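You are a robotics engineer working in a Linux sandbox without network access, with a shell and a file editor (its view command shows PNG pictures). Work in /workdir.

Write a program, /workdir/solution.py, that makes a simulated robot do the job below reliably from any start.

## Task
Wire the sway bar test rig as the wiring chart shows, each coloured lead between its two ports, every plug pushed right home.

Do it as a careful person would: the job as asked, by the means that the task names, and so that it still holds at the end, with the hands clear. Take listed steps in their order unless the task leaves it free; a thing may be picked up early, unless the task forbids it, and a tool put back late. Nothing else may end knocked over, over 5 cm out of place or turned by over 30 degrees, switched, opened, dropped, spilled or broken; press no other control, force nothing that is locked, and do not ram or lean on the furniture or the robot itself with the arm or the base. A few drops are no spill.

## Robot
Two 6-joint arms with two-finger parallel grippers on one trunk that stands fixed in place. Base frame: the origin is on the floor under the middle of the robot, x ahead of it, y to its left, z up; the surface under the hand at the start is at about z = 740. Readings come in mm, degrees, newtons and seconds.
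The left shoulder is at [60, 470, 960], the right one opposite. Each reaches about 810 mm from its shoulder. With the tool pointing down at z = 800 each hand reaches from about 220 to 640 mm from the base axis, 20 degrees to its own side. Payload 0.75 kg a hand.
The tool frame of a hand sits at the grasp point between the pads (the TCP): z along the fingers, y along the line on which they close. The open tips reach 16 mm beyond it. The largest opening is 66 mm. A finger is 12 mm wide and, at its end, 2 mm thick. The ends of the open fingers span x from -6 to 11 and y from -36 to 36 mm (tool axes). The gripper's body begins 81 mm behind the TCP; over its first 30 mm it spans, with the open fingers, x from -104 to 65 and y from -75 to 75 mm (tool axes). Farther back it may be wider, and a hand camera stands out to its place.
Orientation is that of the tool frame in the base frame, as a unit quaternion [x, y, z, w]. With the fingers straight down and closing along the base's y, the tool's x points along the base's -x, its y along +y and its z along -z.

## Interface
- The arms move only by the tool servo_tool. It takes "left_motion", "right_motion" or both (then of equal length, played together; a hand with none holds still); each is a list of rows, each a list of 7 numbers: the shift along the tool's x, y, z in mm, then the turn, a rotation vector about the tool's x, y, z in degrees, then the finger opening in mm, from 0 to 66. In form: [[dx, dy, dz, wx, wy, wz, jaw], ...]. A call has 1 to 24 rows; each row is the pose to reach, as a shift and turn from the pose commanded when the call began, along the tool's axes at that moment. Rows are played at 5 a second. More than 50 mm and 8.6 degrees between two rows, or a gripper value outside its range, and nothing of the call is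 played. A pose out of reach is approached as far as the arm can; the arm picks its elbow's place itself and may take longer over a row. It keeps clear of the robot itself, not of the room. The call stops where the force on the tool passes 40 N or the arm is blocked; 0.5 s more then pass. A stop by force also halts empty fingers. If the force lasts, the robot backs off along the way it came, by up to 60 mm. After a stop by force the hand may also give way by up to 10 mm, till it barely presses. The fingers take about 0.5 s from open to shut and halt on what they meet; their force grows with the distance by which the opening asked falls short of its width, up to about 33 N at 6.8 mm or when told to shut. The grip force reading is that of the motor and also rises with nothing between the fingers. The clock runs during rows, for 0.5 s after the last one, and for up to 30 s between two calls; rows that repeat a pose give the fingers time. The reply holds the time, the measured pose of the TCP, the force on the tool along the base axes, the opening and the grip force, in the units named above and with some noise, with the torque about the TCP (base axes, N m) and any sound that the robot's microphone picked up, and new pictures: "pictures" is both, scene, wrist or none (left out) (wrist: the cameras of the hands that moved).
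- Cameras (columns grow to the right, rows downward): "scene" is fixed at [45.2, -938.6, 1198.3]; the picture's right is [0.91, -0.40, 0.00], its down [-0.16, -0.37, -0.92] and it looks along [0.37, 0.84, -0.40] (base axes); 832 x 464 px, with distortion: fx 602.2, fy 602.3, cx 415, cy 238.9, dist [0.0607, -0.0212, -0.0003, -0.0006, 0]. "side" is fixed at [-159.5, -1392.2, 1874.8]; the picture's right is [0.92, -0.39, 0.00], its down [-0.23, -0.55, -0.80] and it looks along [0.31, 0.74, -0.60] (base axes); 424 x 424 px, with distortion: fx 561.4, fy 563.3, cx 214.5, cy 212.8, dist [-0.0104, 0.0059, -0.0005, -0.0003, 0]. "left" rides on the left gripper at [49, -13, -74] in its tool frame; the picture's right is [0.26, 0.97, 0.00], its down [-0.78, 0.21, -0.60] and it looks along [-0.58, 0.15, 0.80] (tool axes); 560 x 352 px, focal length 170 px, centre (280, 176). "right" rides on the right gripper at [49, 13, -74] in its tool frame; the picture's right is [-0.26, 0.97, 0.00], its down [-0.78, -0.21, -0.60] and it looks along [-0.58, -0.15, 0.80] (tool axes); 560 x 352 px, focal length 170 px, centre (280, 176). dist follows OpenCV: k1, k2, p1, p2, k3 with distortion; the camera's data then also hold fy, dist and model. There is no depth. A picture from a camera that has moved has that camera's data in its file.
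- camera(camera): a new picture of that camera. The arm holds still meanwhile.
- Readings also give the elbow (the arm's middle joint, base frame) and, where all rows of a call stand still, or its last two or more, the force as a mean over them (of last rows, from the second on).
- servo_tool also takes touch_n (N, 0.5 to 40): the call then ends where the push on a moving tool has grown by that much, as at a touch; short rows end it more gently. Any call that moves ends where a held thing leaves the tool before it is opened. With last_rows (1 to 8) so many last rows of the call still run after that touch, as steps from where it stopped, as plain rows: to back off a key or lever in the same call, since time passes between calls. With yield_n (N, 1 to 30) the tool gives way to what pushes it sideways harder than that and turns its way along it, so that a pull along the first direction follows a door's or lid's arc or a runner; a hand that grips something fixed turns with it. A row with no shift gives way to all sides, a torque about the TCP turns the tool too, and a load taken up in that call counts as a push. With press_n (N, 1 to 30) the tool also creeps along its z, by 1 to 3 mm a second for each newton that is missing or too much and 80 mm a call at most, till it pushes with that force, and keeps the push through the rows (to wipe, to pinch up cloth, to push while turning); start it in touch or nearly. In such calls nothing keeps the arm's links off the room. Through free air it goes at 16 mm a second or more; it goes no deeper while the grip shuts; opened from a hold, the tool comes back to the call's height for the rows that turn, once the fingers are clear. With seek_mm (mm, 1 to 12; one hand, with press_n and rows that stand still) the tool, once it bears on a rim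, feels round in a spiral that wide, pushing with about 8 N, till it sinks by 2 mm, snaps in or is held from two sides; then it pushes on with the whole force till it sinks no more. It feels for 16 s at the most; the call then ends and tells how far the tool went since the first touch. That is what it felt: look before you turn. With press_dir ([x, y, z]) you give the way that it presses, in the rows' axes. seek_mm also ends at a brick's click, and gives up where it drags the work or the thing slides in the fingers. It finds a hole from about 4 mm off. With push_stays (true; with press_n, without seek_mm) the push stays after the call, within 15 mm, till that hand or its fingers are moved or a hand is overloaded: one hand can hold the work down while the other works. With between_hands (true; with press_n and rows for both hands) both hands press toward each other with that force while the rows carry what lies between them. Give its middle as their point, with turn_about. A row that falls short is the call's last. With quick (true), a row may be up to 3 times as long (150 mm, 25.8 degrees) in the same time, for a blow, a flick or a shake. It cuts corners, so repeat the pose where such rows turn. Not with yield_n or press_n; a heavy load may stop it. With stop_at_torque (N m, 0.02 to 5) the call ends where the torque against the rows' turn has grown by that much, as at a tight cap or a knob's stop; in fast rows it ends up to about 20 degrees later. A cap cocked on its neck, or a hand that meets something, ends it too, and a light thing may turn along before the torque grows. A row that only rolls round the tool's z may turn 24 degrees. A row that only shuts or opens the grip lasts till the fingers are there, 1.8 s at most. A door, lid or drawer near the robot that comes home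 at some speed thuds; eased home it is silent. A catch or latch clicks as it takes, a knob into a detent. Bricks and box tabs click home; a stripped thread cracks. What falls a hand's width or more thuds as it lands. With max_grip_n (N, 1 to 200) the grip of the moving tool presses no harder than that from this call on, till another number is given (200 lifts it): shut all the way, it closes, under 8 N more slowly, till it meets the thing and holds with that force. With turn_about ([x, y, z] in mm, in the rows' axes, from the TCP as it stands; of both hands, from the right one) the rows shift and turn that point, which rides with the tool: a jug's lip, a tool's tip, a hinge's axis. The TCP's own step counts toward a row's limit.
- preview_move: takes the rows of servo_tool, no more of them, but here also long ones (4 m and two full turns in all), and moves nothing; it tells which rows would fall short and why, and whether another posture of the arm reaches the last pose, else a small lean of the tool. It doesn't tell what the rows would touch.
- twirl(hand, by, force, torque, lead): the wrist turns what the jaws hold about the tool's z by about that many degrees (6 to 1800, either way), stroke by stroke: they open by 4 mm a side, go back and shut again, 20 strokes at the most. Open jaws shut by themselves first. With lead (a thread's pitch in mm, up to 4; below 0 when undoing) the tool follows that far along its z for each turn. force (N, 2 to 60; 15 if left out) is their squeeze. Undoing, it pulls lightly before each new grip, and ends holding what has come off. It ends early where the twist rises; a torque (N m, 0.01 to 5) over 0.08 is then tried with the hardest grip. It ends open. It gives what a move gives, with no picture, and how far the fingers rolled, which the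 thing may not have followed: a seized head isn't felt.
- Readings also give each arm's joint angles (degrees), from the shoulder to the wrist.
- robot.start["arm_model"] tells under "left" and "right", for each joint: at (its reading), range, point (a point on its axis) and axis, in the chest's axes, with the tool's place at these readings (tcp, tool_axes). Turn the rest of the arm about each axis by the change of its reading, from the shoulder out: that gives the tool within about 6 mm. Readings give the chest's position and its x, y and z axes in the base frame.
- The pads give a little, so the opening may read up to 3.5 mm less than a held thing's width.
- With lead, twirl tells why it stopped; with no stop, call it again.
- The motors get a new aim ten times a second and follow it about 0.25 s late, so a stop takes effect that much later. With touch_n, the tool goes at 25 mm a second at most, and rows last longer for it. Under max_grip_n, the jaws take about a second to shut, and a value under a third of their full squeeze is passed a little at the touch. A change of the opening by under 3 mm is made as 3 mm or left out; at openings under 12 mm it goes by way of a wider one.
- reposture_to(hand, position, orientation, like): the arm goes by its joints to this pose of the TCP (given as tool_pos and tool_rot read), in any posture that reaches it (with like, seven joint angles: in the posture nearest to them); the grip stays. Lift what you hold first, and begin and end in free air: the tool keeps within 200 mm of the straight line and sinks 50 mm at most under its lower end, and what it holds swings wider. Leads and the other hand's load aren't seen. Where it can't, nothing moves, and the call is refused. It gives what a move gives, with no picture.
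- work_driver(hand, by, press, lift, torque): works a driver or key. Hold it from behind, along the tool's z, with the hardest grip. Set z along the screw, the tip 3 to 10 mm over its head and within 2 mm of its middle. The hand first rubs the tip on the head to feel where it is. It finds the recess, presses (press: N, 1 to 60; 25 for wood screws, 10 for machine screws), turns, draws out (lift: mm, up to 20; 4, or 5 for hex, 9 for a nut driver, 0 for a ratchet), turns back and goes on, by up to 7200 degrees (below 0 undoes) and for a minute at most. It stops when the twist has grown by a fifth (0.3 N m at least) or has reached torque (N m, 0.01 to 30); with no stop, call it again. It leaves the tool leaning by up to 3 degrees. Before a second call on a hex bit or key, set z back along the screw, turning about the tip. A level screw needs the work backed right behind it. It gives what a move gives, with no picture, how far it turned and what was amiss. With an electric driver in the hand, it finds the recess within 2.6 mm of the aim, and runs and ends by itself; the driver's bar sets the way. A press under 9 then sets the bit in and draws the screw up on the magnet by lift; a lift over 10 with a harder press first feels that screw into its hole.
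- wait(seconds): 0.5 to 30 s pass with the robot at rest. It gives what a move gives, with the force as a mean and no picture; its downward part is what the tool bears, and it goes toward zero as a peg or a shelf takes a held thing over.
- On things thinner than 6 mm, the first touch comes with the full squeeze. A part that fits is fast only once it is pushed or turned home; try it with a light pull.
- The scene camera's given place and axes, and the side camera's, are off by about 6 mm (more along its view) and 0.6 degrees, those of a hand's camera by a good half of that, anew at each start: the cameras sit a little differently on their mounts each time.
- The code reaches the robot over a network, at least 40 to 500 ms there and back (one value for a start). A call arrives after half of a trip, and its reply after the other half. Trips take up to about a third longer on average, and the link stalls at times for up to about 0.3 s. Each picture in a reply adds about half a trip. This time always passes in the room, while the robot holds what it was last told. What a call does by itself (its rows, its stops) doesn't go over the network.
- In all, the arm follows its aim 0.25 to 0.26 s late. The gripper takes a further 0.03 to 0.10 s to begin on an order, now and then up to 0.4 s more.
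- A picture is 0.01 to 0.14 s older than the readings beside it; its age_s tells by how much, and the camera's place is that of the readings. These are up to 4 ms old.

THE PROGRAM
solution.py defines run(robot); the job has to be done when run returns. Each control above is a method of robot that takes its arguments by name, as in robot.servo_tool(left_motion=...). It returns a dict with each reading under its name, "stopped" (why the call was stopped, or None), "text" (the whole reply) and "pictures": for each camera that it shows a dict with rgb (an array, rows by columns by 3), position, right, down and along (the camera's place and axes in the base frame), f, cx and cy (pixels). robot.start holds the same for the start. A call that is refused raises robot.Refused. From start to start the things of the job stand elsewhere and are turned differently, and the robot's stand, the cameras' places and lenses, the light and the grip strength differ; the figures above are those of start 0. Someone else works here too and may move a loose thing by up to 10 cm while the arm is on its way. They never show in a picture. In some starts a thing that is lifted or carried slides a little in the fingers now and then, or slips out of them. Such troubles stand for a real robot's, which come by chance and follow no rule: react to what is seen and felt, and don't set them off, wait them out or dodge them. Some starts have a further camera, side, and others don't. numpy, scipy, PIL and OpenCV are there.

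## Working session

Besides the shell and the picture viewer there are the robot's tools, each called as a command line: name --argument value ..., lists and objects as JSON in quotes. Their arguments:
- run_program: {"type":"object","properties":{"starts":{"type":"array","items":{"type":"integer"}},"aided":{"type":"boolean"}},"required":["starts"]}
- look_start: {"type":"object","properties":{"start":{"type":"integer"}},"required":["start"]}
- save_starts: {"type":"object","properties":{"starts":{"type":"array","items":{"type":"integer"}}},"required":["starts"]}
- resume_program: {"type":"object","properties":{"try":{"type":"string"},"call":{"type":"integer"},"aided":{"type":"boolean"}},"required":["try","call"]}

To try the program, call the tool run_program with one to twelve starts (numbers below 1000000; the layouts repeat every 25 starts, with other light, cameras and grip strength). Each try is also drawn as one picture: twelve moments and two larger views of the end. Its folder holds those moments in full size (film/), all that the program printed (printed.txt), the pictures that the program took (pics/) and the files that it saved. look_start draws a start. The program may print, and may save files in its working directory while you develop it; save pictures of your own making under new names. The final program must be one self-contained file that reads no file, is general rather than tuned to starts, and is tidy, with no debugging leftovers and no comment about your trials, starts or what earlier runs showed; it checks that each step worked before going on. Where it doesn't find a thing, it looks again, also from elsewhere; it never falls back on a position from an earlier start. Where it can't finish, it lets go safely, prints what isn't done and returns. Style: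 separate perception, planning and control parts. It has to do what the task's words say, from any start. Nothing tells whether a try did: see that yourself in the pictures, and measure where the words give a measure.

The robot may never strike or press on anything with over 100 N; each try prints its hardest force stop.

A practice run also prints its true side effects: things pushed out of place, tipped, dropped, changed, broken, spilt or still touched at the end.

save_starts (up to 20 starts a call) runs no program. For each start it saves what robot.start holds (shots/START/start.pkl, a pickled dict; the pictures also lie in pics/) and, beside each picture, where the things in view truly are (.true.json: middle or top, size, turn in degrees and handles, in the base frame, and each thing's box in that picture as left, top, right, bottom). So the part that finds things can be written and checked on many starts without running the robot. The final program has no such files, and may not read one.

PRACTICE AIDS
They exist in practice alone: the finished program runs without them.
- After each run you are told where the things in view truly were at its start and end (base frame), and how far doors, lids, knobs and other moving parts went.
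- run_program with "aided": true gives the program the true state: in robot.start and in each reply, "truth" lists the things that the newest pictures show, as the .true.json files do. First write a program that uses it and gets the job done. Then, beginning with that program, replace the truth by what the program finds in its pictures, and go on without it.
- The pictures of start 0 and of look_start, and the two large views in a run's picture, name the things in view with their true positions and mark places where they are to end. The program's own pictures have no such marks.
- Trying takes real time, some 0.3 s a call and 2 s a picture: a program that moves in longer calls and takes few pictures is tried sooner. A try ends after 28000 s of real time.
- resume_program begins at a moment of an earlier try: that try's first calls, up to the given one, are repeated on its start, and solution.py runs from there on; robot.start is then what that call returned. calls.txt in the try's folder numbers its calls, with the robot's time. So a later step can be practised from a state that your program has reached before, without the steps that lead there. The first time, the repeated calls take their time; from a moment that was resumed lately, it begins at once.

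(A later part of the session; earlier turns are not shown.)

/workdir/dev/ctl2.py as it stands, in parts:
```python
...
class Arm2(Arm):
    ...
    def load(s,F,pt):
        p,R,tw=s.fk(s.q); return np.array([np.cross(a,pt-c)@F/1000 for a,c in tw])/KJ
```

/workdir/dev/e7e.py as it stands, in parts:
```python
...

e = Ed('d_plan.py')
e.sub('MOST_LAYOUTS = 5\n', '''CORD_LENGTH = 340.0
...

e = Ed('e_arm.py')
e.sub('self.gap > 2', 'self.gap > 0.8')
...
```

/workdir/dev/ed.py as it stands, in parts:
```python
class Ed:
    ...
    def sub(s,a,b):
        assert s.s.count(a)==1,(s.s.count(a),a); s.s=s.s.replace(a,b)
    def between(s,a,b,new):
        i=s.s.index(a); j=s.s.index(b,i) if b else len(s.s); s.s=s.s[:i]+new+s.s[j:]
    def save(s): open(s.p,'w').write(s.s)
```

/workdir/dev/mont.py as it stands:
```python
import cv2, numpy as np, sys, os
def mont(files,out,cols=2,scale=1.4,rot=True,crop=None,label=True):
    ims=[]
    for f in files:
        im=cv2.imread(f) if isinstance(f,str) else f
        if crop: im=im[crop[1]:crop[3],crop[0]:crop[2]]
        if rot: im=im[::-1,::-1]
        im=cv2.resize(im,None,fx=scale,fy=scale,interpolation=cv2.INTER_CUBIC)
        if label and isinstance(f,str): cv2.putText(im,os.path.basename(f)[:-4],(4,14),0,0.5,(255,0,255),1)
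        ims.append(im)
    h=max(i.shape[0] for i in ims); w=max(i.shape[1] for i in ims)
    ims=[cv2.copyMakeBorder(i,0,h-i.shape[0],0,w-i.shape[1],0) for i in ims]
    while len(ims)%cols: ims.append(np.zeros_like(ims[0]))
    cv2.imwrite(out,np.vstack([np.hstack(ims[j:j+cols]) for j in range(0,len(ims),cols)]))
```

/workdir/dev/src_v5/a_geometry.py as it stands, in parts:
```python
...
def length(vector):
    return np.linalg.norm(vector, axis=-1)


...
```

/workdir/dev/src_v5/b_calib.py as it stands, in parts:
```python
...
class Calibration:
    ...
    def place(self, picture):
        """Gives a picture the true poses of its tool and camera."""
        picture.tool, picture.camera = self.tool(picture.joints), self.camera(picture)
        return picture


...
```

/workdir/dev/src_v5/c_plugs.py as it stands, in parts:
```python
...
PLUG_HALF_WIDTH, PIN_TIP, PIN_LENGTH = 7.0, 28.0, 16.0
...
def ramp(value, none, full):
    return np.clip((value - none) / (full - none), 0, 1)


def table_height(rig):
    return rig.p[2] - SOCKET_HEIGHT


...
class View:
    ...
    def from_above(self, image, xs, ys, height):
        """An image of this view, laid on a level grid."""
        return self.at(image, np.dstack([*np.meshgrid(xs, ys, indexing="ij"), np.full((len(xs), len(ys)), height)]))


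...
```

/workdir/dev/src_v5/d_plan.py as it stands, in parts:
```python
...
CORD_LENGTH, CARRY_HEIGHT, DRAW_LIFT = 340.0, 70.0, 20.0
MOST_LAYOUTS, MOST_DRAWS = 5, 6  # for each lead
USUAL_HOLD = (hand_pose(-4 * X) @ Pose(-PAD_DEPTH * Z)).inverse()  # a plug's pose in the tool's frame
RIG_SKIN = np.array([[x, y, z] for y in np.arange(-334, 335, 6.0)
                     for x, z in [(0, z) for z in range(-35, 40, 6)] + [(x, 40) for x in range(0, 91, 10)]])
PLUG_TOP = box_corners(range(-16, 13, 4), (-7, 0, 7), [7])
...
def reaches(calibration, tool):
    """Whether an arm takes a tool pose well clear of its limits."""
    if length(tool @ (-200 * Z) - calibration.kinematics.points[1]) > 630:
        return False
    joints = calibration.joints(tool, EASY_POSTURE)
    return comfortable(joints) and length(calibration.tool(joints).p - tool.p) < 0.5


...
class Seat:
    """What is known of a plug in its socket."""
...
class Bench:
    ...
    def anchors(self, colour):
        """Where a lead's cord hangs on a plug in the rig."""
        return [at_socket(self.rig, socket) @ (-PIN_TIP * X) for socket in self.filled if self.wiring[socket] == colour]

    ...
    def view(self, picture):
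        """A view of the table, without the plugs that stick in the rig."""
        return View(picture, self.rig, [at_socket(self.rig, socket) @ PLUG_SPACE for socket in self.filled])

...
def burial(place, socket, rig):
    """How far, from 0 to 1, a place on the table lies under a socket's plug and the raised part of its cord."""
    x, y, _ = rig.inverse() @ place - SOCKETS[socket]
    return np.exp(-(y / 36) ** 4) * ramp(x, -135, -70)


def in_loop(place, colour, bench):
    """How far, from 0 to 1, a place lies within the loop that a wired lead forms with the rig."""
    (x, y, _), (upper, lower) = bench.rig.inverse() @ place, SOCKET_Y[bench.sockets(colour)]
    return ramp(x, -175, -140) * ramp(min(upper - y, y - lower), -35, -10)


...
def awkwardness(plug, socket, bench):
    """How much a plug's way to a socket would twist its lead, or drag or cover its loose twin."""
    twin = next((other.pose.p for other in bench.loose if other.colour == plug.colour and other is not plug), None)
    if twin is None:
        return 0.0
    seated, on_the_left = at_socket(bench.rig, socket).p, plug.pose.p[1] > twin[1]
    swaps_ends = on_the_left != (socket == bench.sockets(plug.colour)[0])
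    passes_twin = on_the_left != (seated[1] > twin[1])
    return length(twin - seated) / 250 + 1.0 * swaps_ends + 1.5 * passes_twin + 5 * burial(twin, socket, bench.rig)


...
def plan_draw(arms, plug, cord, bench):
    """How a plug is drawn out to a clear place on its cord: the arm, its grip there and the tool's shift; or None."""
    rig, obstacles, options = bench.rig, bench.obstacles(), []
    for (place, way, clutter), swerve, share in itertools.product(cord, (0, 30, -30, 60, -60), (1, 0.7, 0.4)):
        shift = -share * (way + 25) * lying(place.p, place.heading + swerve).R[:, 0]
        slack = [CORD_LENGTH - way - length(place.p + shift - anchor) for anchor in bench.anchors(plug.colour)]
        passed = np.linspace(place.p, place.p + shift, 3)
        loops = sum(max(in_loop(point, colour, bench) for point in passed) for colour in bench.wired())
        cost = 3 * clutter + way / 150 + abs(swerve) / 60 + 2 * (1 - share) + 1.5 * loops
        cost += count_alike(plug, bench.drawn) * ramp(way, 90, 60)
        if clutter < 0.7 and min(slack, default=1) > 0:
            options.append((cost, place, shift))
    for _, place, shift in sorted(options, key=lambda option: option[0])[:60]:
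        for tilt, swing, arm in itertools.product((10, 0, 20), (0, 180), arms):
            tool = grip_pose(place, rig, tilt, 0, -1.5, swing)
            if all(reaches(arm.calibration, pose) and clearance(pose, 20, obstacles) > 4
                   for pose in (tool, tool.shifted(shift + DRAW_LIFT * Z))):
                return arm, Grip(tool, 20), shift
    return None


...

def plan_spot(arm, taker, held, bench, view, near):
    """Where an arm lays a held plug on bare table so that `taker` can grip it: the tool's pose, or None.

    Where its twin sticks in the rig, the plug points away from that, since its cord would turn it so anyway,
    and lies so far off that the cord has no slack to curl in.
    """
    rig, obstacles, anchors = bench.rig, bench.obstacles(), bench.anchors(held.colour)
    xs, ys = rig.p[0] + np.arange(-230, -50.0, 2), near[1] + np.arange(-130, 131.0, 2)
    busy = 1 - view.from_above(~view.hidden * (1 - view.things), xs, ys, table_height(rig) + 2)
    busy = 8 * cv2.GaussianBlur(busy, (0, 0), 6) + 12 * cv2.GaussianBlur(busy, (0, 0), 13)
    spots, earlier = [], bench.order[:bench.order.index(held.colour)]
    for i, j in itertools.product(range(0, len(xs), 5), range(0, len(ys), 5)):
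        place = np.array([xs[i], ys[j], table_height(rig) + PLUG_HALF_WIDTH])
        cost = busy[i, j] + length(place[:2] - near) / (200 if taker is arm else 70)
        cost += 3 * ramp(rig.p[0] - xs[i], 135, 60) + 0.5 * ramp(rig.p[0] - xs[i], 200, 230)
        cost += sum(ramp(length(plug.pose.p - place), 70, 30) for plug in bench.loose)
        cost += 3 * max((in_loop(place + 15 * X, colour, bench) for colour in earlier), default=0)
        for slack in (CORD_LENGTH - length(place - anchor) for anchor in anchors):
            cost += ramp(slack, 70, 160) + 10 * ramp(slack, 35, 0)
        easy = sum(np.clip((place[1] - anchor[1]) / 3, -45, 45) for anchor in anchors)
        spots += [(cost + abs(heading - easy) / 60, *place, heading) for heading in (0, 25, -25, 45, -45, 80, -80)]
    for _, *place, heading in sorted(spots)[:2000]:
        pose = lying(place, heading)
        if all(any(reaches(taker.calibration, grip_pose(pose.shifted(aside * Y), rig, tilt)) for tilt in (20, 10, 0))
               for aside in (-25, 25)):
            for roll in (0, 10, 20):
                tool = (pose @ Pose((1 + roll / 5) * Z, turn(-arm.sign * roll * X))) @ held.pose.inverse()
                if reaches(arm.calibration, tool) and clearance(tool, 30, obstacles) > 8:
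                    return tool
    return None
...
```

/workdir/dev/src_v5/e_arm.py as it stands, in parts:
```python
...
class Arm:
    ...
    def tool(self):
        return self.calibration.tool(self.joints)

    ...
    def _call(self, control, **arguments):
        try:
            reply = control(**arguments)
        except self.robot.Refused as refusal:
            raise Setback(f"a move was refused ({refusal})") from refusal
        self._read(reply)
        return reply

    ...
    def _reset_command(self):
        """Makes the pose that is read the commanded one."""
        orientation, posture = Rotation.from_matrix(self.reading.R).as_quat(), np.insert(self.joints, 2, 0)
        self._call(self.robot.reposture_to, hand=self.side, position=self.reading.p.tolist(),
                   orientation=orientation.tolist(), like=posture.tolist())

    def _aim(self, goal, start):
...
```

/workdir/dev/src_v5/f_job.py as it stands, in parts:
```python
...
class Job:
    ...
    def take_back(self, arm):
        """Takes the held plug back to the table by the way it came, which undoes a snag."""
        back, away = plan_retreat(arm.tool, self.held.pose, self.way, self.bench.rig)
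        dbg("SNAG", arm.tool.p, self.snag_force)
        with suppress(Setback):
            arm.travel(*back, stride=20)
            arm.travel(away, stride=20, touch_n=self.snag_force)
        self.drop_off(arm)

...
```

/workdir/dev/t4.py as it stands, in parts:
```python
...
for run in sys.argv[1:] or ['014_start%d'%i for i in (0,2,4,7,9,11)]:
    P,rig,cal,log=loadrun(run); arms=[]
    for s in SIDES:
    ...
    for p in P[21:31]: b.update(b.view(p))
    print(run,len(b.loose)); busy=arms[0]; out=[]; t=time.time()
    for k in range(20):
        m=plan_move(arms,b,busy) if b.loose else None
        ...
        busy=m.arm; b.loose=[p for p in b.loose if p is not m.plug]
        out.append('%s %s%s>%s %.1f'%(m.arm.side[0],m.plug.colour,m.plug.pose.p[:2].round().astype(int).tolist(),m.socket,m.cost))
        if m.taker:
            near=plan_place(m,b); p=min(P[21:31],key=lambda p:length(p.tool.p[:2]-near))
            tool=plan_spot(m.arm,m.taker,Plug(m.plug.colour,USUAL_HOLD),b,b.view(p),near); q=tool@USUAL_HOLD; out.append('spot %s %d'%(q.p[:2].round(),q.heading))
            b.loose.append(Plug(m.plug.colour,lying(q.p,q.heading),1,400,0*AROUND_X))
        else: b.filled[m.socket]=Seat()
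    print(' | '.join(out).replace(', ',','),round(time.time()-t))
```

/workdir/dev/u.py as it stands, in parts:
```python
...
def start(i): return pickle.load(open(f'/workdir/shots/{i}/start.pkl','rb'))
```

```bash
cd /workdir/dev; ./b3.sh 029_start127 | cut -c1-230; cat s2.py; grep -n "refus\|STOP" ../runs/029_start127/dbg.txt | cut -c1-300
```

```text
== 029_start127
68 survey [(red, [449, 65], 16, 0.94), (red, [443, 117], 15, 0.92), (green, [506, -267], 10, 0.91), (green, [5
70 l yellow [464.5 172.5] LAYOUT left 0.06 h29 mv-1.2 t0.94 al-4. c0.00 g12.7 spot [340.3 242.5 747.5] 0.00
90 l yellow [412.6 211.9] LAYOUT left 0.11 h21 mv-1. t0.94 al-4. c0.00 g12.7 spot [370.3 330. 751.5] -0.00
111 l red [445.1 117.4] 0 0.66 h15 mv-1.1 t0.95 al-4. c0.00 g12.7 T p12:16,-1,-1S s0:15
143 l red [451.2 60.7] 2 0.03 h20 mv-0.3 t0.94 al-4. c0.00 g12.7 T p12:16,-0,-1S s2:13
174 r green [ 506.3 -267.4] LAYOUT right 0.02 h11 mv-1.5 t0.95 al-4. c0.00 g13.0 spot [ 380.3 -267.4 747.5] 0.00
194 r green [ 407.8 -225.6] LAYOUT right 0.02 h32 mv-0.2 t0.97 al-4. c0.00 g12.7 spot [ 380.3 -315.6 747.5] 0.00
216 r green [ 444.1 -245.4] LAYOUT right 0.02 h29 mv-0.3 t0.95 al-4. c0.00 g12.7 spot [ 340.3 -235.4 747.5] 0.00
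236 r white [433.6 -26.8] 8 1.23 h4 mv-0.6 t0.95 al-4. c0.00 g13.0 T p14:17,-0,-0S s8:15
266 l white [496.3 62.2] DRAW 4.16 cord [389.4 14.5 755.1] [ -21.8 -143.4 -0. ] cord aside 0.00 0.97 g2.2 s8:14 s2:14 s0:15
310 survey [(blue, [476, -412], -2, 0.97), (blue, [475, -468], -3, 0.94), (green, [513, -323], 10, 0.91), (whi
312 r white [424.8 -20.8] 3 0.65 h66 mv-0.5 t0.94 al-4. c0.00 g12.7 T p14:18,-0,-1S s3:14
348 r black [ 442.6 -160.4] 7 0.86 h-36 mv-0.1 t0.90 al-4. c0.00 g12.7 T p8:0,4,-4 T p20:21,-0,-5S s7:16
395 r green [ 397.1 -144.7] DRAW 4.70 cord [ 360.8 -194.4 755.1] [-40.3 -74.8 -0. ] cord aside 1.00 0.95 g1.9 s8:14 s7:17 s3:13
418 r black [ 521. -170.1] LAYOUT right 3.36 h-48 mv-1. t0.84 al-7. c0.60 LOOSE g13.2 spot [ 370.3 -270.1 747.5] -25.00
440 r black [ 371.8 -284.6] 4 0.44 h-64 mv-0.2 t0.91 al-4. c0.00 g13.0 T p14:19,-0,-3S s4:15?
475 r green [ 513.7 -322.5] 10 0.92 h11 mv-1.1 t0.95 al-4. c0.00 g12.7 T p14:18,-0,-1S s10:15
510 r green [ 376.7 -197.2] 5 0.03 h52 mv-0.6 t0.95 al-4. c0.00 g13.0 T p8:1,-2,-9 T p12:17,-0,-3S s5:14
554 l yellow [365.7 327.2] 1 2.23 SETBACK the yellow plug does not show from close by
580 survey [(blue, [476, -411], -1, 0.98), (blue, [475, -467], -1, 0.98), (yellow, [364, 330], 24, 0.72), (yel
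583 l yellow [365.7 326.8] DRAW 5.24 cord [271.5 273. 755.1] [-105.6 -80.8 -0. ] cord aside 0.00 0.98 g2.4 STOP SETBACK a move was refused (it found no way there; nothing m STOP STOP SETBACK the arm was stopped on its way s0:15 s2
621 survey [(blue, [474, -468], -3, 0.97), (blue, [476, -412], -2, 0.97), (yellow, [351, 298], 13, 0.76)]
624 l yellow [352.4 298. ] 1 0.09 h14 mv-1.8 t0.92 al-4. c0.00 g12.7 T p12:16,-1,-1S s1:15
662 r blue [ 476. -411.5] 9 0.82 h-2 mv-0.4 t0.95 al-4. c0.01 g12.7 T p12:16,-0,-0S s9:15
692 r blue [ 475.5 -468.7] 11 0.03 h-24 mv-0.6 t0.95 al-4. c0.03 g12.7 T p12:16,-0,0S s11:15
748 survey [(yellow, [372, 283], 93, 0.93)]
750 l yellow [371.8 283.6] LAYOUT right 2.59 h93 mv-0.6 t0.95 al-4. c0.00 g12.7 spot [330.3 -30. 747.5] -45.00
773 r yellow [340.1 22.9] 6 0.86 h-27 mv-0.6 t0.71 al5. c0.73 g13.0 T p8:1,-1,-8 T p10:14,-0,-4 s6:11
822 PRESS 6 Seat(F, F, T, 11.0) g13.0 p14:16,-0,-1S s6:14
838 PRESS 0 Seat(T, F, T, 15.3) g13.0 p14:17,-1,-1 s0:15
855 PRESS 2 Seat(T, F, T, 13.3) g13.0 p14:16,-0,-1 s2:14 s0:15 s1:15 s2:14 s3:9? s4:15? s5:15 s6:13 s7:16 s8:14 s9:15 s10:16 s11:15
from lib import *
for a in sys.argv[1:]:
    run,side,c0,c1=a.split(':'); d='/workdir/runs/'+run; log=pickle.load(open(d+'/log.pkl','rb')); st=log[0][2]
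    kin=Kinematics(st['arm_model'][side],Pose(st['chest position'])); p,h,v=pickle.load(open(d+'/cal.pkl','rb'))[:3]; cal=Calibration(kin,v[side]); print(run,'table',p[2]-35)
    for i in range(int(c0),int(c1)+1):
        n,kw,r=log[i]; tool=Pose(r[side+'_tool_pos'],Rotation.from_quat(r[side+'_tool_rot']).as_matrix()); q=kin.inverse(tool,np.array(r[side+'_joint angles'])[REAL_JOINTS]); t=cal.tool(q)
        rows=np.array(kw.get(side+'_motion',[[0]*7]))
        print(i,t.p.round(1),'tip z',round((t@(16*Z))[2],1),'F',r[side+'_ft_force'],'gap',r[side+'_finger_gap'],len(rows),'last',(t.R@rows[-1,:3]).round(1),'q',q.round(1),(r['stopped'] or '')[28:200])
207:593 STOP None ["left hand out of reach, approached as far as the arm canrow 7 (row 7: the arm would meet the robot's body; short by 10.0 mm and 0.0 degrees)"]
208:593 SETBACK a move was refused (it found no way there; nothing moved)
209:594 STOP None ["left hand out of reach, approached as far as the arm canrow 1 (row 1: the arm would meet the robot's body; short by 17.0 mm and 0.0 degrees)"]
210:595 STOP None ["left hand out of reach, approached as far as the arm canrow 1 (row 1: the arm would meet the robot's body; short by 29.0 mm and 1.0 degrees)"]
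```

```bash
cd /workdir/dev; python3 s2.py 029_start127:left:591:600 | cut -c1-260; python3 - <<'P'
import pickle
log=pickle.load(open('/workdir/runs/029_start127/log.pkl','rb'))
for i in (593,594): print(log[i][0], log[i][2]['text'][:700]); print()
P
```

```text
029_start127 table 739.4917315860381
591 [272.1 271.  757.4] tip z 741.7 F [-3.9, 2.9, 11.0] gap 20.0 1 last [-1.1  1.3 -3. ] q [ 48.7  18.2 135.8 -19.6  27.8 105. ] 
592 [271.1 272.4 756.9] tip z 741.1 F [-7.5, 6.3, 16.3] gap 2.4 3 last [0. 0. 0.] q [ 48.6  18.3 135.8 -19.   28.1 104.2] 
593 [223.  234.4 775.9] tip z 760.2 F [-1.0, 3.0, 0.9] gap 2.4 12 last [-108.6  -79.8   17.6] q [ 61.1  14.9 134.9 -15.7  33.9 113.2] 
594 [223.2 234.1 776. ] tip z 760.3 F [-1.0, 2.2, -0.4] gap 2.4 4 last [-50.5 -37.8  21.7] q [ 61.1  14.9 134.9 -15.6  33.9 113.2] 
595 [243.4 225.4 781.3] tip z 765.6 F [17.5, -9.7, -1.3] gap 62.9 13 last [ 65.  -10.2 119.7] q [ 58.5  15.  132.9 -16.5  33.1 114.4] 
596 [244.6 225.9 781. ] tip z 765.3 F [3.5, -1.0, 1.9] gap 65.3 1 last [0. 0. 0.] q [ 58.3  15.  132.9 -16.5  32.9 114.3] 
597 [519.9 202.8 843.1] tip z 827.1 F [-5.0, 2.7, -0.1] gap 65.9 12 last [ 198.3 -210.3   26.9] q [28.9 43.2 64.4  2.4 74.9 28.2] 
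598 [520.  202.7 843.2] tip z 827.2 F [-4.9, 2.5, 0.1] gap 65.9 1 last [0. 0. 0.] q [28.9 43.3 64.4  2.4 75.  28.2] 
599 [496.8  69.4 840.2] tip z 824.5 F [-6.6, 6.2, -0.6] gap 65.9 6 last [ -21.  -125.7  -10.4] q [43.7 53.1 46.6 -4.8 76.  43.6] 
600 [496.9  69.4 840.2] tip z 824.5 F [-5.3, 5.1, -0.6] gap 65.9 1 last [0. 0. 0.] q [43.7 53.1 46.5 -4.8 76.  43.7] 
servo_tool clock: 1312.5
left_tool_pos: [219.9, 243.0, 777.7]
left_tool_rot: [-0.332, 0.94, 0.036, 0.071]
left_ft_force: [-1.0, 3.0, 0.9]
left_torque: [-0.08, -0.07, -0.07]
left_finger_gap: 2.4
left_grasp_force: 33.0
left_joint angles: [61.1, 15.0, 0.0, 134.9, -15.7, 33.9, 113.3]
left_elbow: [125.0, 352.0, 1234.0]
left hand out of reach, approached as far as the arm can: row 7 (row 7: the arm would meet the robot's body; short by 10.0 mm and 0.0 degrees)
right_tool_pos: [328.4, -378.9, 983.7]
right_tool_rot: [-0.014, 0.995, 0.007, 0.101]
right_ft_force: [1.6, 0.8, -0.6]
right_torque: [0.0, -0.03, 0.01]
right_finger_gap: 65.6
right_grasp_force: 0.1
right_joint angles: [21.0, -19.5, 0.0, 125.6, -3.6, 62.

servo_tool clock: 1314.0
left_tool_pos: [220.1, 242.7, 777.8]
left_tool_rot: [-0.332, 0.94, 0.036, 0.071]
left_ft_force: [-1.0, 2.2, -0.4]
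left_torque: [-0.11, 0.0, -0.05]
left_finger_gap: 2.4
left_grasp_force: 32.8
left_joint angles: [61.1, 15.0, 0.0, 134.8, -15.7, 33.9, 113.3]
left_elbow: [125.0, 352.0, 1234.0]
left hand out of reach, approached as far as the arm can: row 1 (row 1: the arm would meet the robot's body; short by 17.0 mm and 0.0 degrees)
right_tool_pos: [328.3, -378.9, 983.8]
right_tool_rot: [-0.014, 0.995, 0.007, 0.101]
right_ft_force: [0.9, 0.2, -0.1]
right_torque: [0.0, -0.05, 0.02]
right_finger_gap: 65.6
right_grasp_force: 0.0
right_joint angles: [21.0, -19.5, 0.0, 125.6, -3.7, 62.8
```

```bash
cd /workdir/dev; python3 - <<'P'
from ed import Ed
e=Ed('d_plan.py')
e.sub('''MOST_LAYOUTS, MOST_DRAWS = 5, 6  # for each lead
''','''MOST_LAYOUTS, MOST_DRAWS = 5, 6  # for each lead
LEAST_X = 265.0  # any nearer, a hand at the table would meet the robot's own platform
TWIST_COST = 4.5  # of taking a plug past its twin: the lead's loop then crosses itself, and the cord curls up
''')
e.sub('''    if length(tool @ (-200 * Z) - calibration.kinematics.points[1]) > 630:
''','''    if tool.p[0] < LEAST_X or length(tool @ (-200 * Z) - calibration.kinematics.points[1]) > 630:
''')
e.sub('''    return length(twin - seated) / 250 + 1.0 * swaps_ends + 1.5 * passes_twin + 5 * burial(twin, socket, bench.rig)
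''','''    return length(twin - seated) / 250 + TWIST_COST * (swaps_ends + passes_twin) + 5 * burial(twin, socket, bench.rig)
''')
e.sub('''        if clutter < 0.7 and min(slack, default=1) > 0:
''','''        if clutter < 0.7 and min(slack, default=1) > 0 and (place.p + shift)[0] > LEAST_X:
''')
e.sub('''    spots, earlier = [], bench.order[:bench.order.index(held.colour)]
''','''    spots, earlier, start = [], bench.order[:bench.order.index(held.colour)], (arm.tool @ held.pose).p
    twins = [plug.pose.p for plug in bench.loose if plug.colour == held.colour]
''')
e.sub('''        for slack in (CORD_LENGTH - length(place - anchor) for anchor in anchors):
''','''        cost += sum(TWIST_COST * ((start[1] > twin[1]) != (place[1] > twin[1])) for twin in twins)
        for slack in (CORD_LENGTH - length(place - anchor) for anchor in anchors):
''')
e.save()
e=Ed('e_arm.py')
e.sub('''        self._call(self.robot.reposture_to, hand=self.side, position=self.reading.p.tolist(),
                   orientation=orientation.tolist(), like=posture.tolist())
''','''        with suppress(Setback):
            self._call(self.robot.reposture_to, hand=self.side, position=self.reading.p.tolist(),
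                       orientation=orientation.tolist(), like=posture.tolist())
''')
e.save()
P
cd /workdir; ./build.sh; cd dev; sed -i 's/tool=plan_spot(m.arm/m.arm.tool=m.plug.pose@USUAL_HOLD.inverse(); b.layouts[m.plug.colour]+=0; tool=plan_spot(m.arm/' t4.py
for r in 029_start125 029_start127 029_start128 029_start129 029_start130 029_start131 029_start132 029_start133 029_start134 029_start135 029_start136 029_start151; do (python3 t4.py $r > /tmp/t4_$r.txt 2>&1 &) ; done; sleep 100; nproc; cat /tmp/t4_029*.txt | cut -c1-900
```

```text
2
```

```bash
sleep 150; cat /tmp/t4_029*.txt | cut -c1-900; pgrep -f t4.py | wc -l
```

```text
9
```

```bash
sleep 60; cat /tmp/t4_029*.txt | cut -c1-900; pgrep -f t4.py | wc -l; free -m
```

```text
9
               total        used        free      shared  buff/cache   available
Mem:            3984        3660         363          13         169         324
Swap:              0           0           0
```

```bash
pkill -f t4.py; cd /workdir/dev; cat lib.py | head -60; sleep 2; free -m
```

```text
import pickle,glob,json,time,sys,os
exec(''.join(open(f).read() for f in sorted(glob.glob('/workdir/src/[a-f]_*.py'))),globals())
from mont import mont
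np.set_printoptions(suppress=True,precision=2,linewidth=200)
def loadrun(run):
    d=sorted(glob.glob(f'/workdir/runs/{run}*'))[0]; log=pickle.load(open(d+'/log.pkl','rb')); st=log[0][2]
    files=[f for f in sorted(glob.glob(d+'/pics/*.png'),key=lambda f:int(os.path.basename(f).split('_')[0])) if '/000_' not in f]
    files=files[len(files)-sum(len(r['pictures']) for _,_,r in log[1:]):]
    kin={s:Kinematics(st['arm_model'][s],Pose(st['chest position'])) for s in SIDES}
    p,h,v=pickle.load(open(d+'/cal.pkl','rb'))[:3]; cal={s:Calibration(kin[s],v[s]) for s in SIDES}; P=[]
    for i,(name,kw,r) in enumerate(log[1:]):
        if 'left_tool_pos' in r: last=r
        for s,data in r['pictures'].items():
            r=last
            f=files.pop(0); assert s in f
            tool=Pose(r[s+'_tool_pos'],Rotation.from_quat(r[s+'_tool_rot']).as_matrix())
            q=kin[s].inverse(tool,np.array(r[s+'_joint angles'])[REAL_JOINTS])
            pic=cal[s].place(Picture(dict(data,rgb=cv2.imread(f)[:,:,::-1]),tool,q,r[s+'_finger_gap'])); pic.side=s; pic.file=f; pic.call=i+1; P.append(pic)
    return P,lying(p,h),cal,log
def bgr(p): return np.ascontiguousarray(np.clip(p.rgb if hasattr(p,'rgb') else p,0,255)[:,:,::-1].astype(np.uint8))
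def truth(i):
    T={}
    for f in glob.glob(f'/workdir/shots/{i}/pics/*.true.json'):
        for t in json.load(open(f))['things']:
            if t['name'].endswith('plug'):
                h=(t['yaw']+90+180)%360-180; T[tuple(t['centre'])]=(t['name'].split()[0],lying(t['centre'],h),t['tilt'])
    return list(T.values())
RUNS=[(i,'011_start%d'%i if i!=1 else None) for i in (0,2,4,5,6,7,8,10,11)]+[(3,'010_start3')]
COL=dict(red=(0,0,255),yellow=(0,255,255),green=(0,200,0),blue=(255,0,0),white=(255,255,255),black=(0,0,0))
def seg(v):
    im=np.full(v.hidden.shape+(3,),(90,120,150),np.float32); im[v.hidden]=(150,100,150)
    for c,s in v.shares.items(): im=im*(1-s[...,None])+s[...,None]*COL[c]
    return im.astype(np.uint8)
def draw(im,p,pose,k=1,col=(255,0,255),parts=None):
    for part in parts or (PLUG_BODY,PLUG_BOOT,PLUG_PIN): cv2.polylines(im,[cv2.convexHull((((p.project(pose@part)+.5)*k-.5)*16).astype(np.int32))],True,col,1,cv2.LINE_AA,4)
def dbg(*a): pass
def events(run):
    d=sorted(glob.glob(f'/workdir/runs/{run}'))[0]
    return [(int(l.split()[0]),l.split()[1],l) for l in open(d+'/dbg.txt') if l.split() and l.split()[0].isdigit()]
def crop(im,p,pose,k=6,r=(45,55),over=True,parts=None):
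    c=np.rint(p.project(pose.p)).astype(int); big=cv2.resize(im,None,fx=k,fy=k,interpolation=cv2.INTER_CUBIC)
    if over: draw(big,p,pose,k,parts=parts)
    big=cv2.copyMakeBorder(big,600,600,600,600,0)
    return big[600+k*(c[1]-r[1]):600+k*(c[1]+r[1]),600+k*(c[0]-r[0]):600+k*(c[0]+r[0])]
               total        used        free      shared  buff/cache   available
Mem:            3984         384        3585          13         238        3600
Swap:              0           0           0
```

```bash
cd /workdir/dev; sed -i 's/^def loadrun(run):/def loadrun(run,most=None):/; s/            r=last$/            r=last\n            if most and len(P)>=most: continue/' lib.py; sed -i 's/loadrun(run); arms/loadrun(run,32); arms/' t4.py
export OMP_NUM_THREADS=1 OPENBLAS_NUM_THREADS=1
python3 t4.py 029_start125 029_start127 029_start128 029_start129 029_start130 029_start131 > /tmp/ta.txt 2>&1 &
python3 t4.py 029_start132 029_start133 029_start134 029_start135 029_start136 029_start151 > /tmp/tb.txt 2>&1; wait; cat /tmp/ta.txt /tmp/tb.txt | cut -c1-900
```

```text
029_start125 12
l yellow[455,197]>None 0.1 | spot [341. 217.] 0 | l red[415,93]>0 0.9 | l red[437,42]>2 0.2 | l white[406,-27]>3 0.9 | r white[427,-76]>8 0.6 | r black[461,-165]>7 0.6 | r black[490,-116]>4 0.5 | l yellow[341,217]>None 4.3 | spot [ 351. -140.] 0 | l yellow[449,252]>1 1.5 | r yellow[351,-140]>6 0.2 | r green[500,-329]>10 0.7 | r green[481,-277]>5 0.3 | r blue[517,-431]>9 1.2 | r blue[542,-481]>11 0.4 3
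029_start127 11
l yellow[464,172]>None 0.5 | spot [360. 252.] 0 | l red[443,117]>0 0.8 | l red[449,65]>2 0.1 | r green[506,-267]>None 0.4 | spot [ 340. -247.] 0 | l white[415,9]>3 1.1 | r white[432,-24]>8 0.5 | r black[432,-166]>7 0.7 | r black[464,-122]>4 0.5 | l yellow[360,252]>1 0.2 | r green[340,-247]>5 1.2 | r green[516,-322]>10 0.3 | r blue[476,-411]>9 1.1 | r blue[475,-468]>11 0.3 2
029_start128 12
l red[465,83]>0 0.8 | l red[489,33]>2 0.1 | r black[457,-211]>None 0.6 | spot [ 379. -271.] 0 | r white[462,-95]>8 1.2 | r white[453,-42]>3 0.9 | r black[486,-164]>4 1.8 | r black[379,-271]>7 0.0 | l yellow[486,236]>None 4.5 | spot [349. -90.] 0 | l yellow[502,289]>1 1.3 | r yellow[349,-90]>6 0.2 | r green[486,-328]>10 0.7 | r green[455,-280]>5 0.3 | r blue[491,-411]>9 1.3 | r blue[460,-457]>11 0.4 3
029_start129 12
l yellow[415,177]>None 0.2 | spot [349. 197.] 0 | l red[426,109]>0 0.9 | l red[411,66]>2 0.1 | l white[424,-9]>3 1.0 | r white[405,-58]>8 0.5 | r black[452,-187]>7 0.6 | r black[476,-137]>4 0.4 | l yellow[349,197]>None 4.3 | spot [ 349. -100.] 0 | l yellow[411,232]>1 1.4 | r yellow[349,-100]>6 0.2 | r green[429,-332]>10 0.7 | r green[435,-276]>5 0.2 | r blue[446,-394]>9 1.0 | r blue[442,-450]>11 0.3 2
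029_start130 12
l yellow[395,161]>None 0.3 | spot [422. 211.] 0 | l yellow[422,211]>None 0.0 | spot [422. 211.] 0 | l yellow[422,211]>None 0.0 | spot [422. 211.] 0 | l yellow[422,211]>None 0.0 | spot [422. 211.] 0 | l yellow[422,211]>None 0.0 | spot [422. 211.] 0 | l yellow[422,211]>None 0.0 | spot [422. 211.] 0 | l yellow[422,211]>None 0.0 | spot [422. 211.] 0 | l yellow[422,211]>None 0.0 | spot [422. 211.] 0 | l yellow[422,211]>None 0.0 | spot [422. 211.] 0 | l yellow[422,211]>None 0.0 | spot [422. 211.] 0 | l yellow[422,211]>None 0.0 | spot [422. 211.] 0 | l yellow[422,211]>None 0.0 | spot [422. 211.] 0 | l yellow[422,211]>None 0.0 | spot [422. 211.] 0 | l yellow[422,211]>None 0.0 | spot [422. 211.] 0 | l yellow[422,211]>None 0.0 | spot [422. 211.] 0 | l yellow[422,211]>None 0.0 | spot [422. 211.] 0 | l yellow[422,211]>None 0.0 | spot [422. 211.] 0 | l yellow[422,211]>None 0.0 | spot [422. 211.] 0 | 
029_start131 12
l yellow[451,212]>None 0.1 | spot [393. 292.] 0 | l yellow[428,160]>None 0.2 | spot [343. 230.] 0 | l red[450,98]>0 0.9 | l red[451,42]>2 0.2 | r black[470,-201]>None 0.5 | spot [ 403. -261.] 0 | l white[425,1]>3 1.0 | r white[432,-49]>8 0.4 | r black[452,-147]>4 1.5 | r black[403,-261]>7 0.0 | l yellow[343,230]>None 4.5 | spot [353. -90.] 0 | l yellow[393,292]>1 1.2 | r yellow[353,-90]>6 0.2 | r green[505,-338]>10 0.6 | r green[489,-284]>5 0.3 | r blue[427,-410]>9 1.1 | r blue[458,-457]>11 0.4 3
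029_start132 12
l yellow[505,224]>None 0.2 | spot [382. 244.] 0 | l red[496,71]>2 0.4 | l red[498,126]>0 0.1 | r black[439,-224]>None 0.7 | spot [ 342. -254.] 0 | r white[464,-98]>8 1.1 | r white[445,-44]>3 0.8 | r black[449,-167]>4 1.7 | r black[342,-254]>7 0.0 | l yellow[382,244]>None 4.4 | spot [352. -40.] 0 | l yellow[500,280]>1 1.2 | r yellow[352,-40]>6 0.2 | r green[505,-329]>10 0.7 | r green[487,-276]>5 0.2 | r blue[467,-397]>9 1.1 | r blue[483,-451]>11 0.3 2
029_start133 12
l yellow[494,205]>None 0.1 | spot [361. 255.] 0 | l red[469,77]>2 0.5 | l red[506,129]>0 0.1 | l white[453,17]>3 1.2 | r white[472,-36]>8 0.7 | r black[471,-159]>7 0.7 | r black[449,-107]>4 0.5 | l yellow[361,255]>None 4.3 | spot [ 351. -110.] 0 | l yellow[470,257]>1 1.3 | r yellow[351,-110]>6 0.2 | r blue[385,-363]>None 0.3 | spot [ 341. -403.] 0 | r green[474,-336]>10 0.7 | r green[439,-294]>5 0.3 | r blue[341,-403]>9 0.8 | r blue[410,-433]>11 0.3 3
029_start134 12
l yellow[419,167]>None 0.3 | spot [365. 117.] 0 | l yellow[458,186]>None 0.6 | spot [395. 276.] 0 | l red[502,80]>0 0.9 | l red[477,30]>2 0.1 | r black[494,-210]>None 0.6 | spot [ 335. -260.] 0 | l white[501,-31]>3 1.2 | r white[485,-84]>8 0.7 | r black[496,-156]>4 1.7 | r black[335,-260]>7 0.0 | l yellow[395,276]>1 0.9 | l yellow[365,117]>None 2.5 | spot [ 345. -100.] -45 | r yellow[345,-100]>6 0.2 | r green[445,-334]>10 0.8 | r green[419,-284]>5 0.3 | r blue[453,-413]>9 1.1 | r blue[456,-469]>11 0.3 3
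029_start135 12
l yellow[423,206]>None 0.2 | spot [350. 206.] 0 | l red[435,110]>0 0.7 | l red[455,58]>2 0.1 | r white[514,-129]>8 1.1 | r white[497,-75]>3 0.9 | r black[398,-193]>7 1.0 | r black[420,-139]>4 0.5 | l yellow[350,206]>None 4.3 | spot [350. -60.] 0 | l yellow[448,256]>1 1.2 | r yellow[350,-60]>6 0.2 | r green[489,-318]>5 1.5 | r green[468,-370]>10 0.3 | r blue[465,-435]>9 1.2 | r blue[496,-481]>11 0.3 2
029_start136 12
l yellow[432,130]>None 0.2 | spot [353. 200.] 0 | l yellow[431,74]>None 1.4 | spot [353. 194.] 0 | l red[505,79]>0 0.8 | l red[508,23]>2 0.1 | l white[420,17]>3 1.1 | r white[408,-38]>8 0.7 | r black[416,-191]>7 1.3 | r black[448,-145]>4 0.5 | l yellow[353,194]>None 4.2 | spot [ 353. -100.] 0 | l yellow[353,200]>1 1.2 | r yellow[353,-100]>6 0.2 | r green[440,-339]>10 0.7 | r green[440,-283]>5 0.2 | r blue[508,-405]>9 1.0 | r blue[531,-456]>11 0.4 3
029_start151 12
Traceback (most recent call last):
  File "/workdir/dev/t4.py", line 12, in <module>
    m=plan_move(arms,b,busy) if b.loose else None
      ~~~~~~~~~^^^^^^^^^^^^^
  File "<string>", line 1019, in plan_move
  File "<string>", line 1019, in <genexpr>
  File "<string>", line 1003, in plan_lead
  File "<string>", line 991, in grip_options
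  File "<string>", line 905, in plan_grip
  File "<string>", line 794, in obstacles
  File "<string>", line 374, in at_socket
  File "<string>", line 56, in __matmul__
ValueError: matmul: Input operand 1 has a mismatch in its core dimension 0, with gufunc signature (n?,k),(k,m?)->(n?,m?) (size 12 is different from 3)
```

```bash
cd /workdir/dev; python3 - <<'P'
from ed import Ed
e=Ed('d_plan.py')
e.between('def plan_spot(','    for _, *place, heading in sorted(spots)','''def cord_strain(start, place, colour, bench):
    """What it costs the cord that its plug goes from one place to another, and the heading it would give it there.

    A cord that hangs on a plug in the rig is best left no slack to curl in. A loose twin is not dragged or passed.
    """
    twins = [plug.pose @ (-PIN_TIP * X) for plug in bench.loose if plug.colour == colour]
    for end in bench.anchors(colour) + twins:
        slack = CORD_LENGTH - length(place - end)
        if twins:
            cost = TWIST_COST * ((start[1] > end[1]) != (place[1] > end[1])) + 3 * ramp(slack, 35, -50)
        else:
            cost = ramp(slack, 70, 160) + 10 * ramp(slack, 35, 0)
        return cost, ramp(slack, 200, 130) * np.clip((place[1] - end[1]) / 3, -45, 45)
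    return 0.0, 0.0


def plan_spot(arm, taker, held, bench, view, near):
    """Where an arm lays a held plug on bare table so that `taker` can grip it: the tool's pose, or None."""
    rig, obstacles, start = bench.rig, bench.obstacles(), arm.tool @ held.pose @ (-PIN_TIP * X)
    xs, ys = rig.p[0] + np.arange(-230, -50.0, 2), near[1] + np.arange(-130, 131.0, 2)
    busy = 1 - view.from_above(~view.hidden * (1 - view.things), xs, ys, table_height(rig) + 2)
    busy = 8 * cv2.GaussianBlur(busy, (0, 0), 6) + 12 * cv2.GaussianBlur(busy, (0, 0), 13)
    spots, earlier = [], bench.order[:bench.order.index(held.colour)]
    for i, j in itertools.product(range(0, len(xs), 5), range(0, len(ys), 5)):
        place = np.array([xs[i], ys[j], table_height(rig) + PLUG_HALF_WIDTH])
        cost, easy = cord_strain(start, place, held.colour, bench)
        cost += busy[i, j] + length(place[:2] - near) / (200 if taker is arm else 70)
        cost += 3 * ramp(rig.p[0] - xs[i], 135, 60) + 0.5 * ramp(rig.p[0] - xs[i], 200, 230)
        cost += sum(ramp(length(plug.pose.p - place), 70, 30) for plug in bench.loose)
        cost += 5 * max((in_loop(place + 15 * X, colour, bench) for colour in earlier), default=0)
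        spots += [(cost + abs(heading - easy) / 60, *place, heading) for heading in (0, 25, -25, 45, -45, 80, -80)]
''')
e.save()
s=open('t4.py').read()
s=s.replace("else: b.filled[m.socket]=Seat()","elif m.socket is not None: b.filled[m.socket]=Seat()").replace("print(run,len(b.loose));","print(run,len(b.loose),[(p.pose.p[:2].round().tolist(),round(p.pose.heading)) for p in b.loose if p.colour=='yellow']);").replace("range(20)","range(17)")
s=s.replace("        out.append('%s %s%s>","        if m.taker or m.plug.colour=='yellow': out.append('%s %s%s>")
open('t4.py','w').write(s)
P
export OMP_NUM_THREADS=1 OPENBLAS_NUM_THREADS=1
python3 t4.py 029_start125 029_start127 029_start128 029_start129 029_start130 029_start131 > /tmp/ta.txt 2>&1 &
python3 t4.py 029_start132 029_start133 029_start134 029_start135 029_start136 029_start151 > /tmp/tb.txt 2>&1; wait; cat /tmp/ta.txt /tmp/tb.txt | cut -c1-500
```

```text
029_start125 12 [([455.0, 197.0], 6), ([449.0, 252.0], 6)]
l yellow[455,197]>None 0.1 | spot [341. 217.] 0 | l yellow[341,217]>None 4.3 | spot [351. -20.] -45 | l yellow[449,252]>1 1.1 | r yellow[351,-20]>6 0.2 2
029_start127 11 [([464.0, 172.0], 28)]
l yellow[464,172]>None 0.5 | spot [360. 252.] 0 | r green[506,-267]>None 0.4 | spot [ 340. -247.] 0 | l yellow[360,252]>1 0.2 2
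029_start128 12 [([486.0, 236.0], -17), ([502.0, 289.0], -16)]
r black[457,-211]>None 0.6 | spot [ 379. -271.] 0 | l yellow[486,236]>None 4.5 | spot [349. -10.] -45 | l yellow[502,289]>1 1.1 | r yellow[349,-10]>6 0.2 2
029_start129 12 [([411.0, 232.0], 5), ([415.0, 177.0], 5)]
l yellow[415,177]>None 0.2 | spot [349. 197.] 0 | l yellow[349,197]>None 4.3 | spot [349. -70.] -45 | l yellow[411,232]>1 1.3 | r yellow[349,-70]>6 0.2 2
029_start130 12 [([395.0, 161.0], 29), ([375.0, 217.0], 33)]
l yellow[395,161]>None 0.3 | spot [352. 181.] 0 | r green[423,-246]>None 0.4 | spot [ 352. -216.] 0 | l yellow[352,181]>None 4.3 | spot [ 342. -100.] -45 | l yellow[375,217]>1 1.6 | r yellow[342,-100]>6 0.2 3
029_start131 12 [([451.0, 212.0], -23), ([428.0, 160.0], -22)]
l yellow[451,212]>None 0.1 | spot [393. 292.] 0 | l yellow[428,160]>None 0.2 | spot [343. 230.] 0 | r black[470,-201]>None 0.5 | spot [ 403. -261.] 0 | l yellow[343,230]>None 4.5 | spot [353. -70.] -45 | l yellow[393,292]>1 1.2 | r yellow[353,-70]>6 0.2 3
029_start132 12 [([500.0, 280.0], 5), ([505.0, 224.0], 5)]
l yellow[505,224]>None 0.2 | spot [382. 244.] 0 | r black[439,-224]>None 0.7 | spot [ 342. -254.] 0 | l yellow[382,244]>None 4.4 | spot [352. -20.] -45 | l yellow[500,280]>1 1.1 | r yellow[352,-20]>6 0.2 2
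029_start133 12 [([470.0, 257.0], 15), ([494.0, 205.0], 20)]
l yellow[494,205]>None 0.1 | spot [351. 245.] 0 | l yellow[351,245]>None 4.3 | spot [351. -40.] -45 | l yellow[470,257]>1 1.1 | r yellow[351,-40]>6 0.2 | r blue[385,-363]>None 0.3 | spot [ 341. -403.] 0 2
029_start134 12 [([419.0, 167.0], -3), ([458.0, 186.0], -17)]
l yellow[419,167]>None 0.3 | spot [345. 187.] 0 | l yellow[458,186]>None 0.6 | spot [395. 276.] 0 | r black[494,-210]>None 0.6 | spot [ 335. -270.] -25 | l yellow[345,187]>None 4.5 | spot [345. -80.] -45 | l yellow[395,276]>1 1.2 | r yellow[345,-80]>6 0.2 3
029_start135 12 [([448.0, 256.0], -26), ([423.0, 206.0], -26)]
l yellow[423,206]>None 0.2 | spot [350. 206.] 0 | l yellow[350,206]>None 4.3 | spot [350. -40.] -45 | l yellow[448,256]>1 1.2 | r yellow[350,-40]>6 0.2 2
029_start136 12 [([432.0, 130.0], -1), ([431.0, 74.0], -1)]
l yellow[432,130]>None 0.2 | spot [353. 200.] 0 | l yellow[431,74]>None 1.4 | spot [353. 194.] 0 | l yellow[353,194]>None 4.2 | spot [ 353. -100.] -45 | l yellow[353,200]>1 1.2 | r yellow[353,-100]>6 0.2 2
029_start151 12 [([526.0, 289.0], 0), ([525.0, 234.0], -1)]
r black[480,-223]>None 0.5 | spot [ 338. -243.] 0 | l yellow[526,289]>1 5.3 | l yellow[525,234]>None 4.3 2
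```

```bash
cd /workdir; sed -i 's/^TWIST_COST = 4.5 /TWIST_COST = 6.0 /' src/d_plan.py; grep -n TWIST_COST src/d_plan.py; ./build.sh; rm -rf dev/src_v6; cp -r src dev/src_v6
```

```text
11:TWIST_COST = 6.0  # of taking a plug past its twin: the lead's loop then crosses itself, and the cord curls up
256:    return length(twin - seated) / 250 + TWIST_COST * (swaps_ends + passes_twin) + 5 * burial(twin, socket, bench.rig)
357:            cost = TWIST_COST * ((start[1] > end[1]) != (place[1] > end[1])) + 3 * ramp(slack, 35, -50)
```

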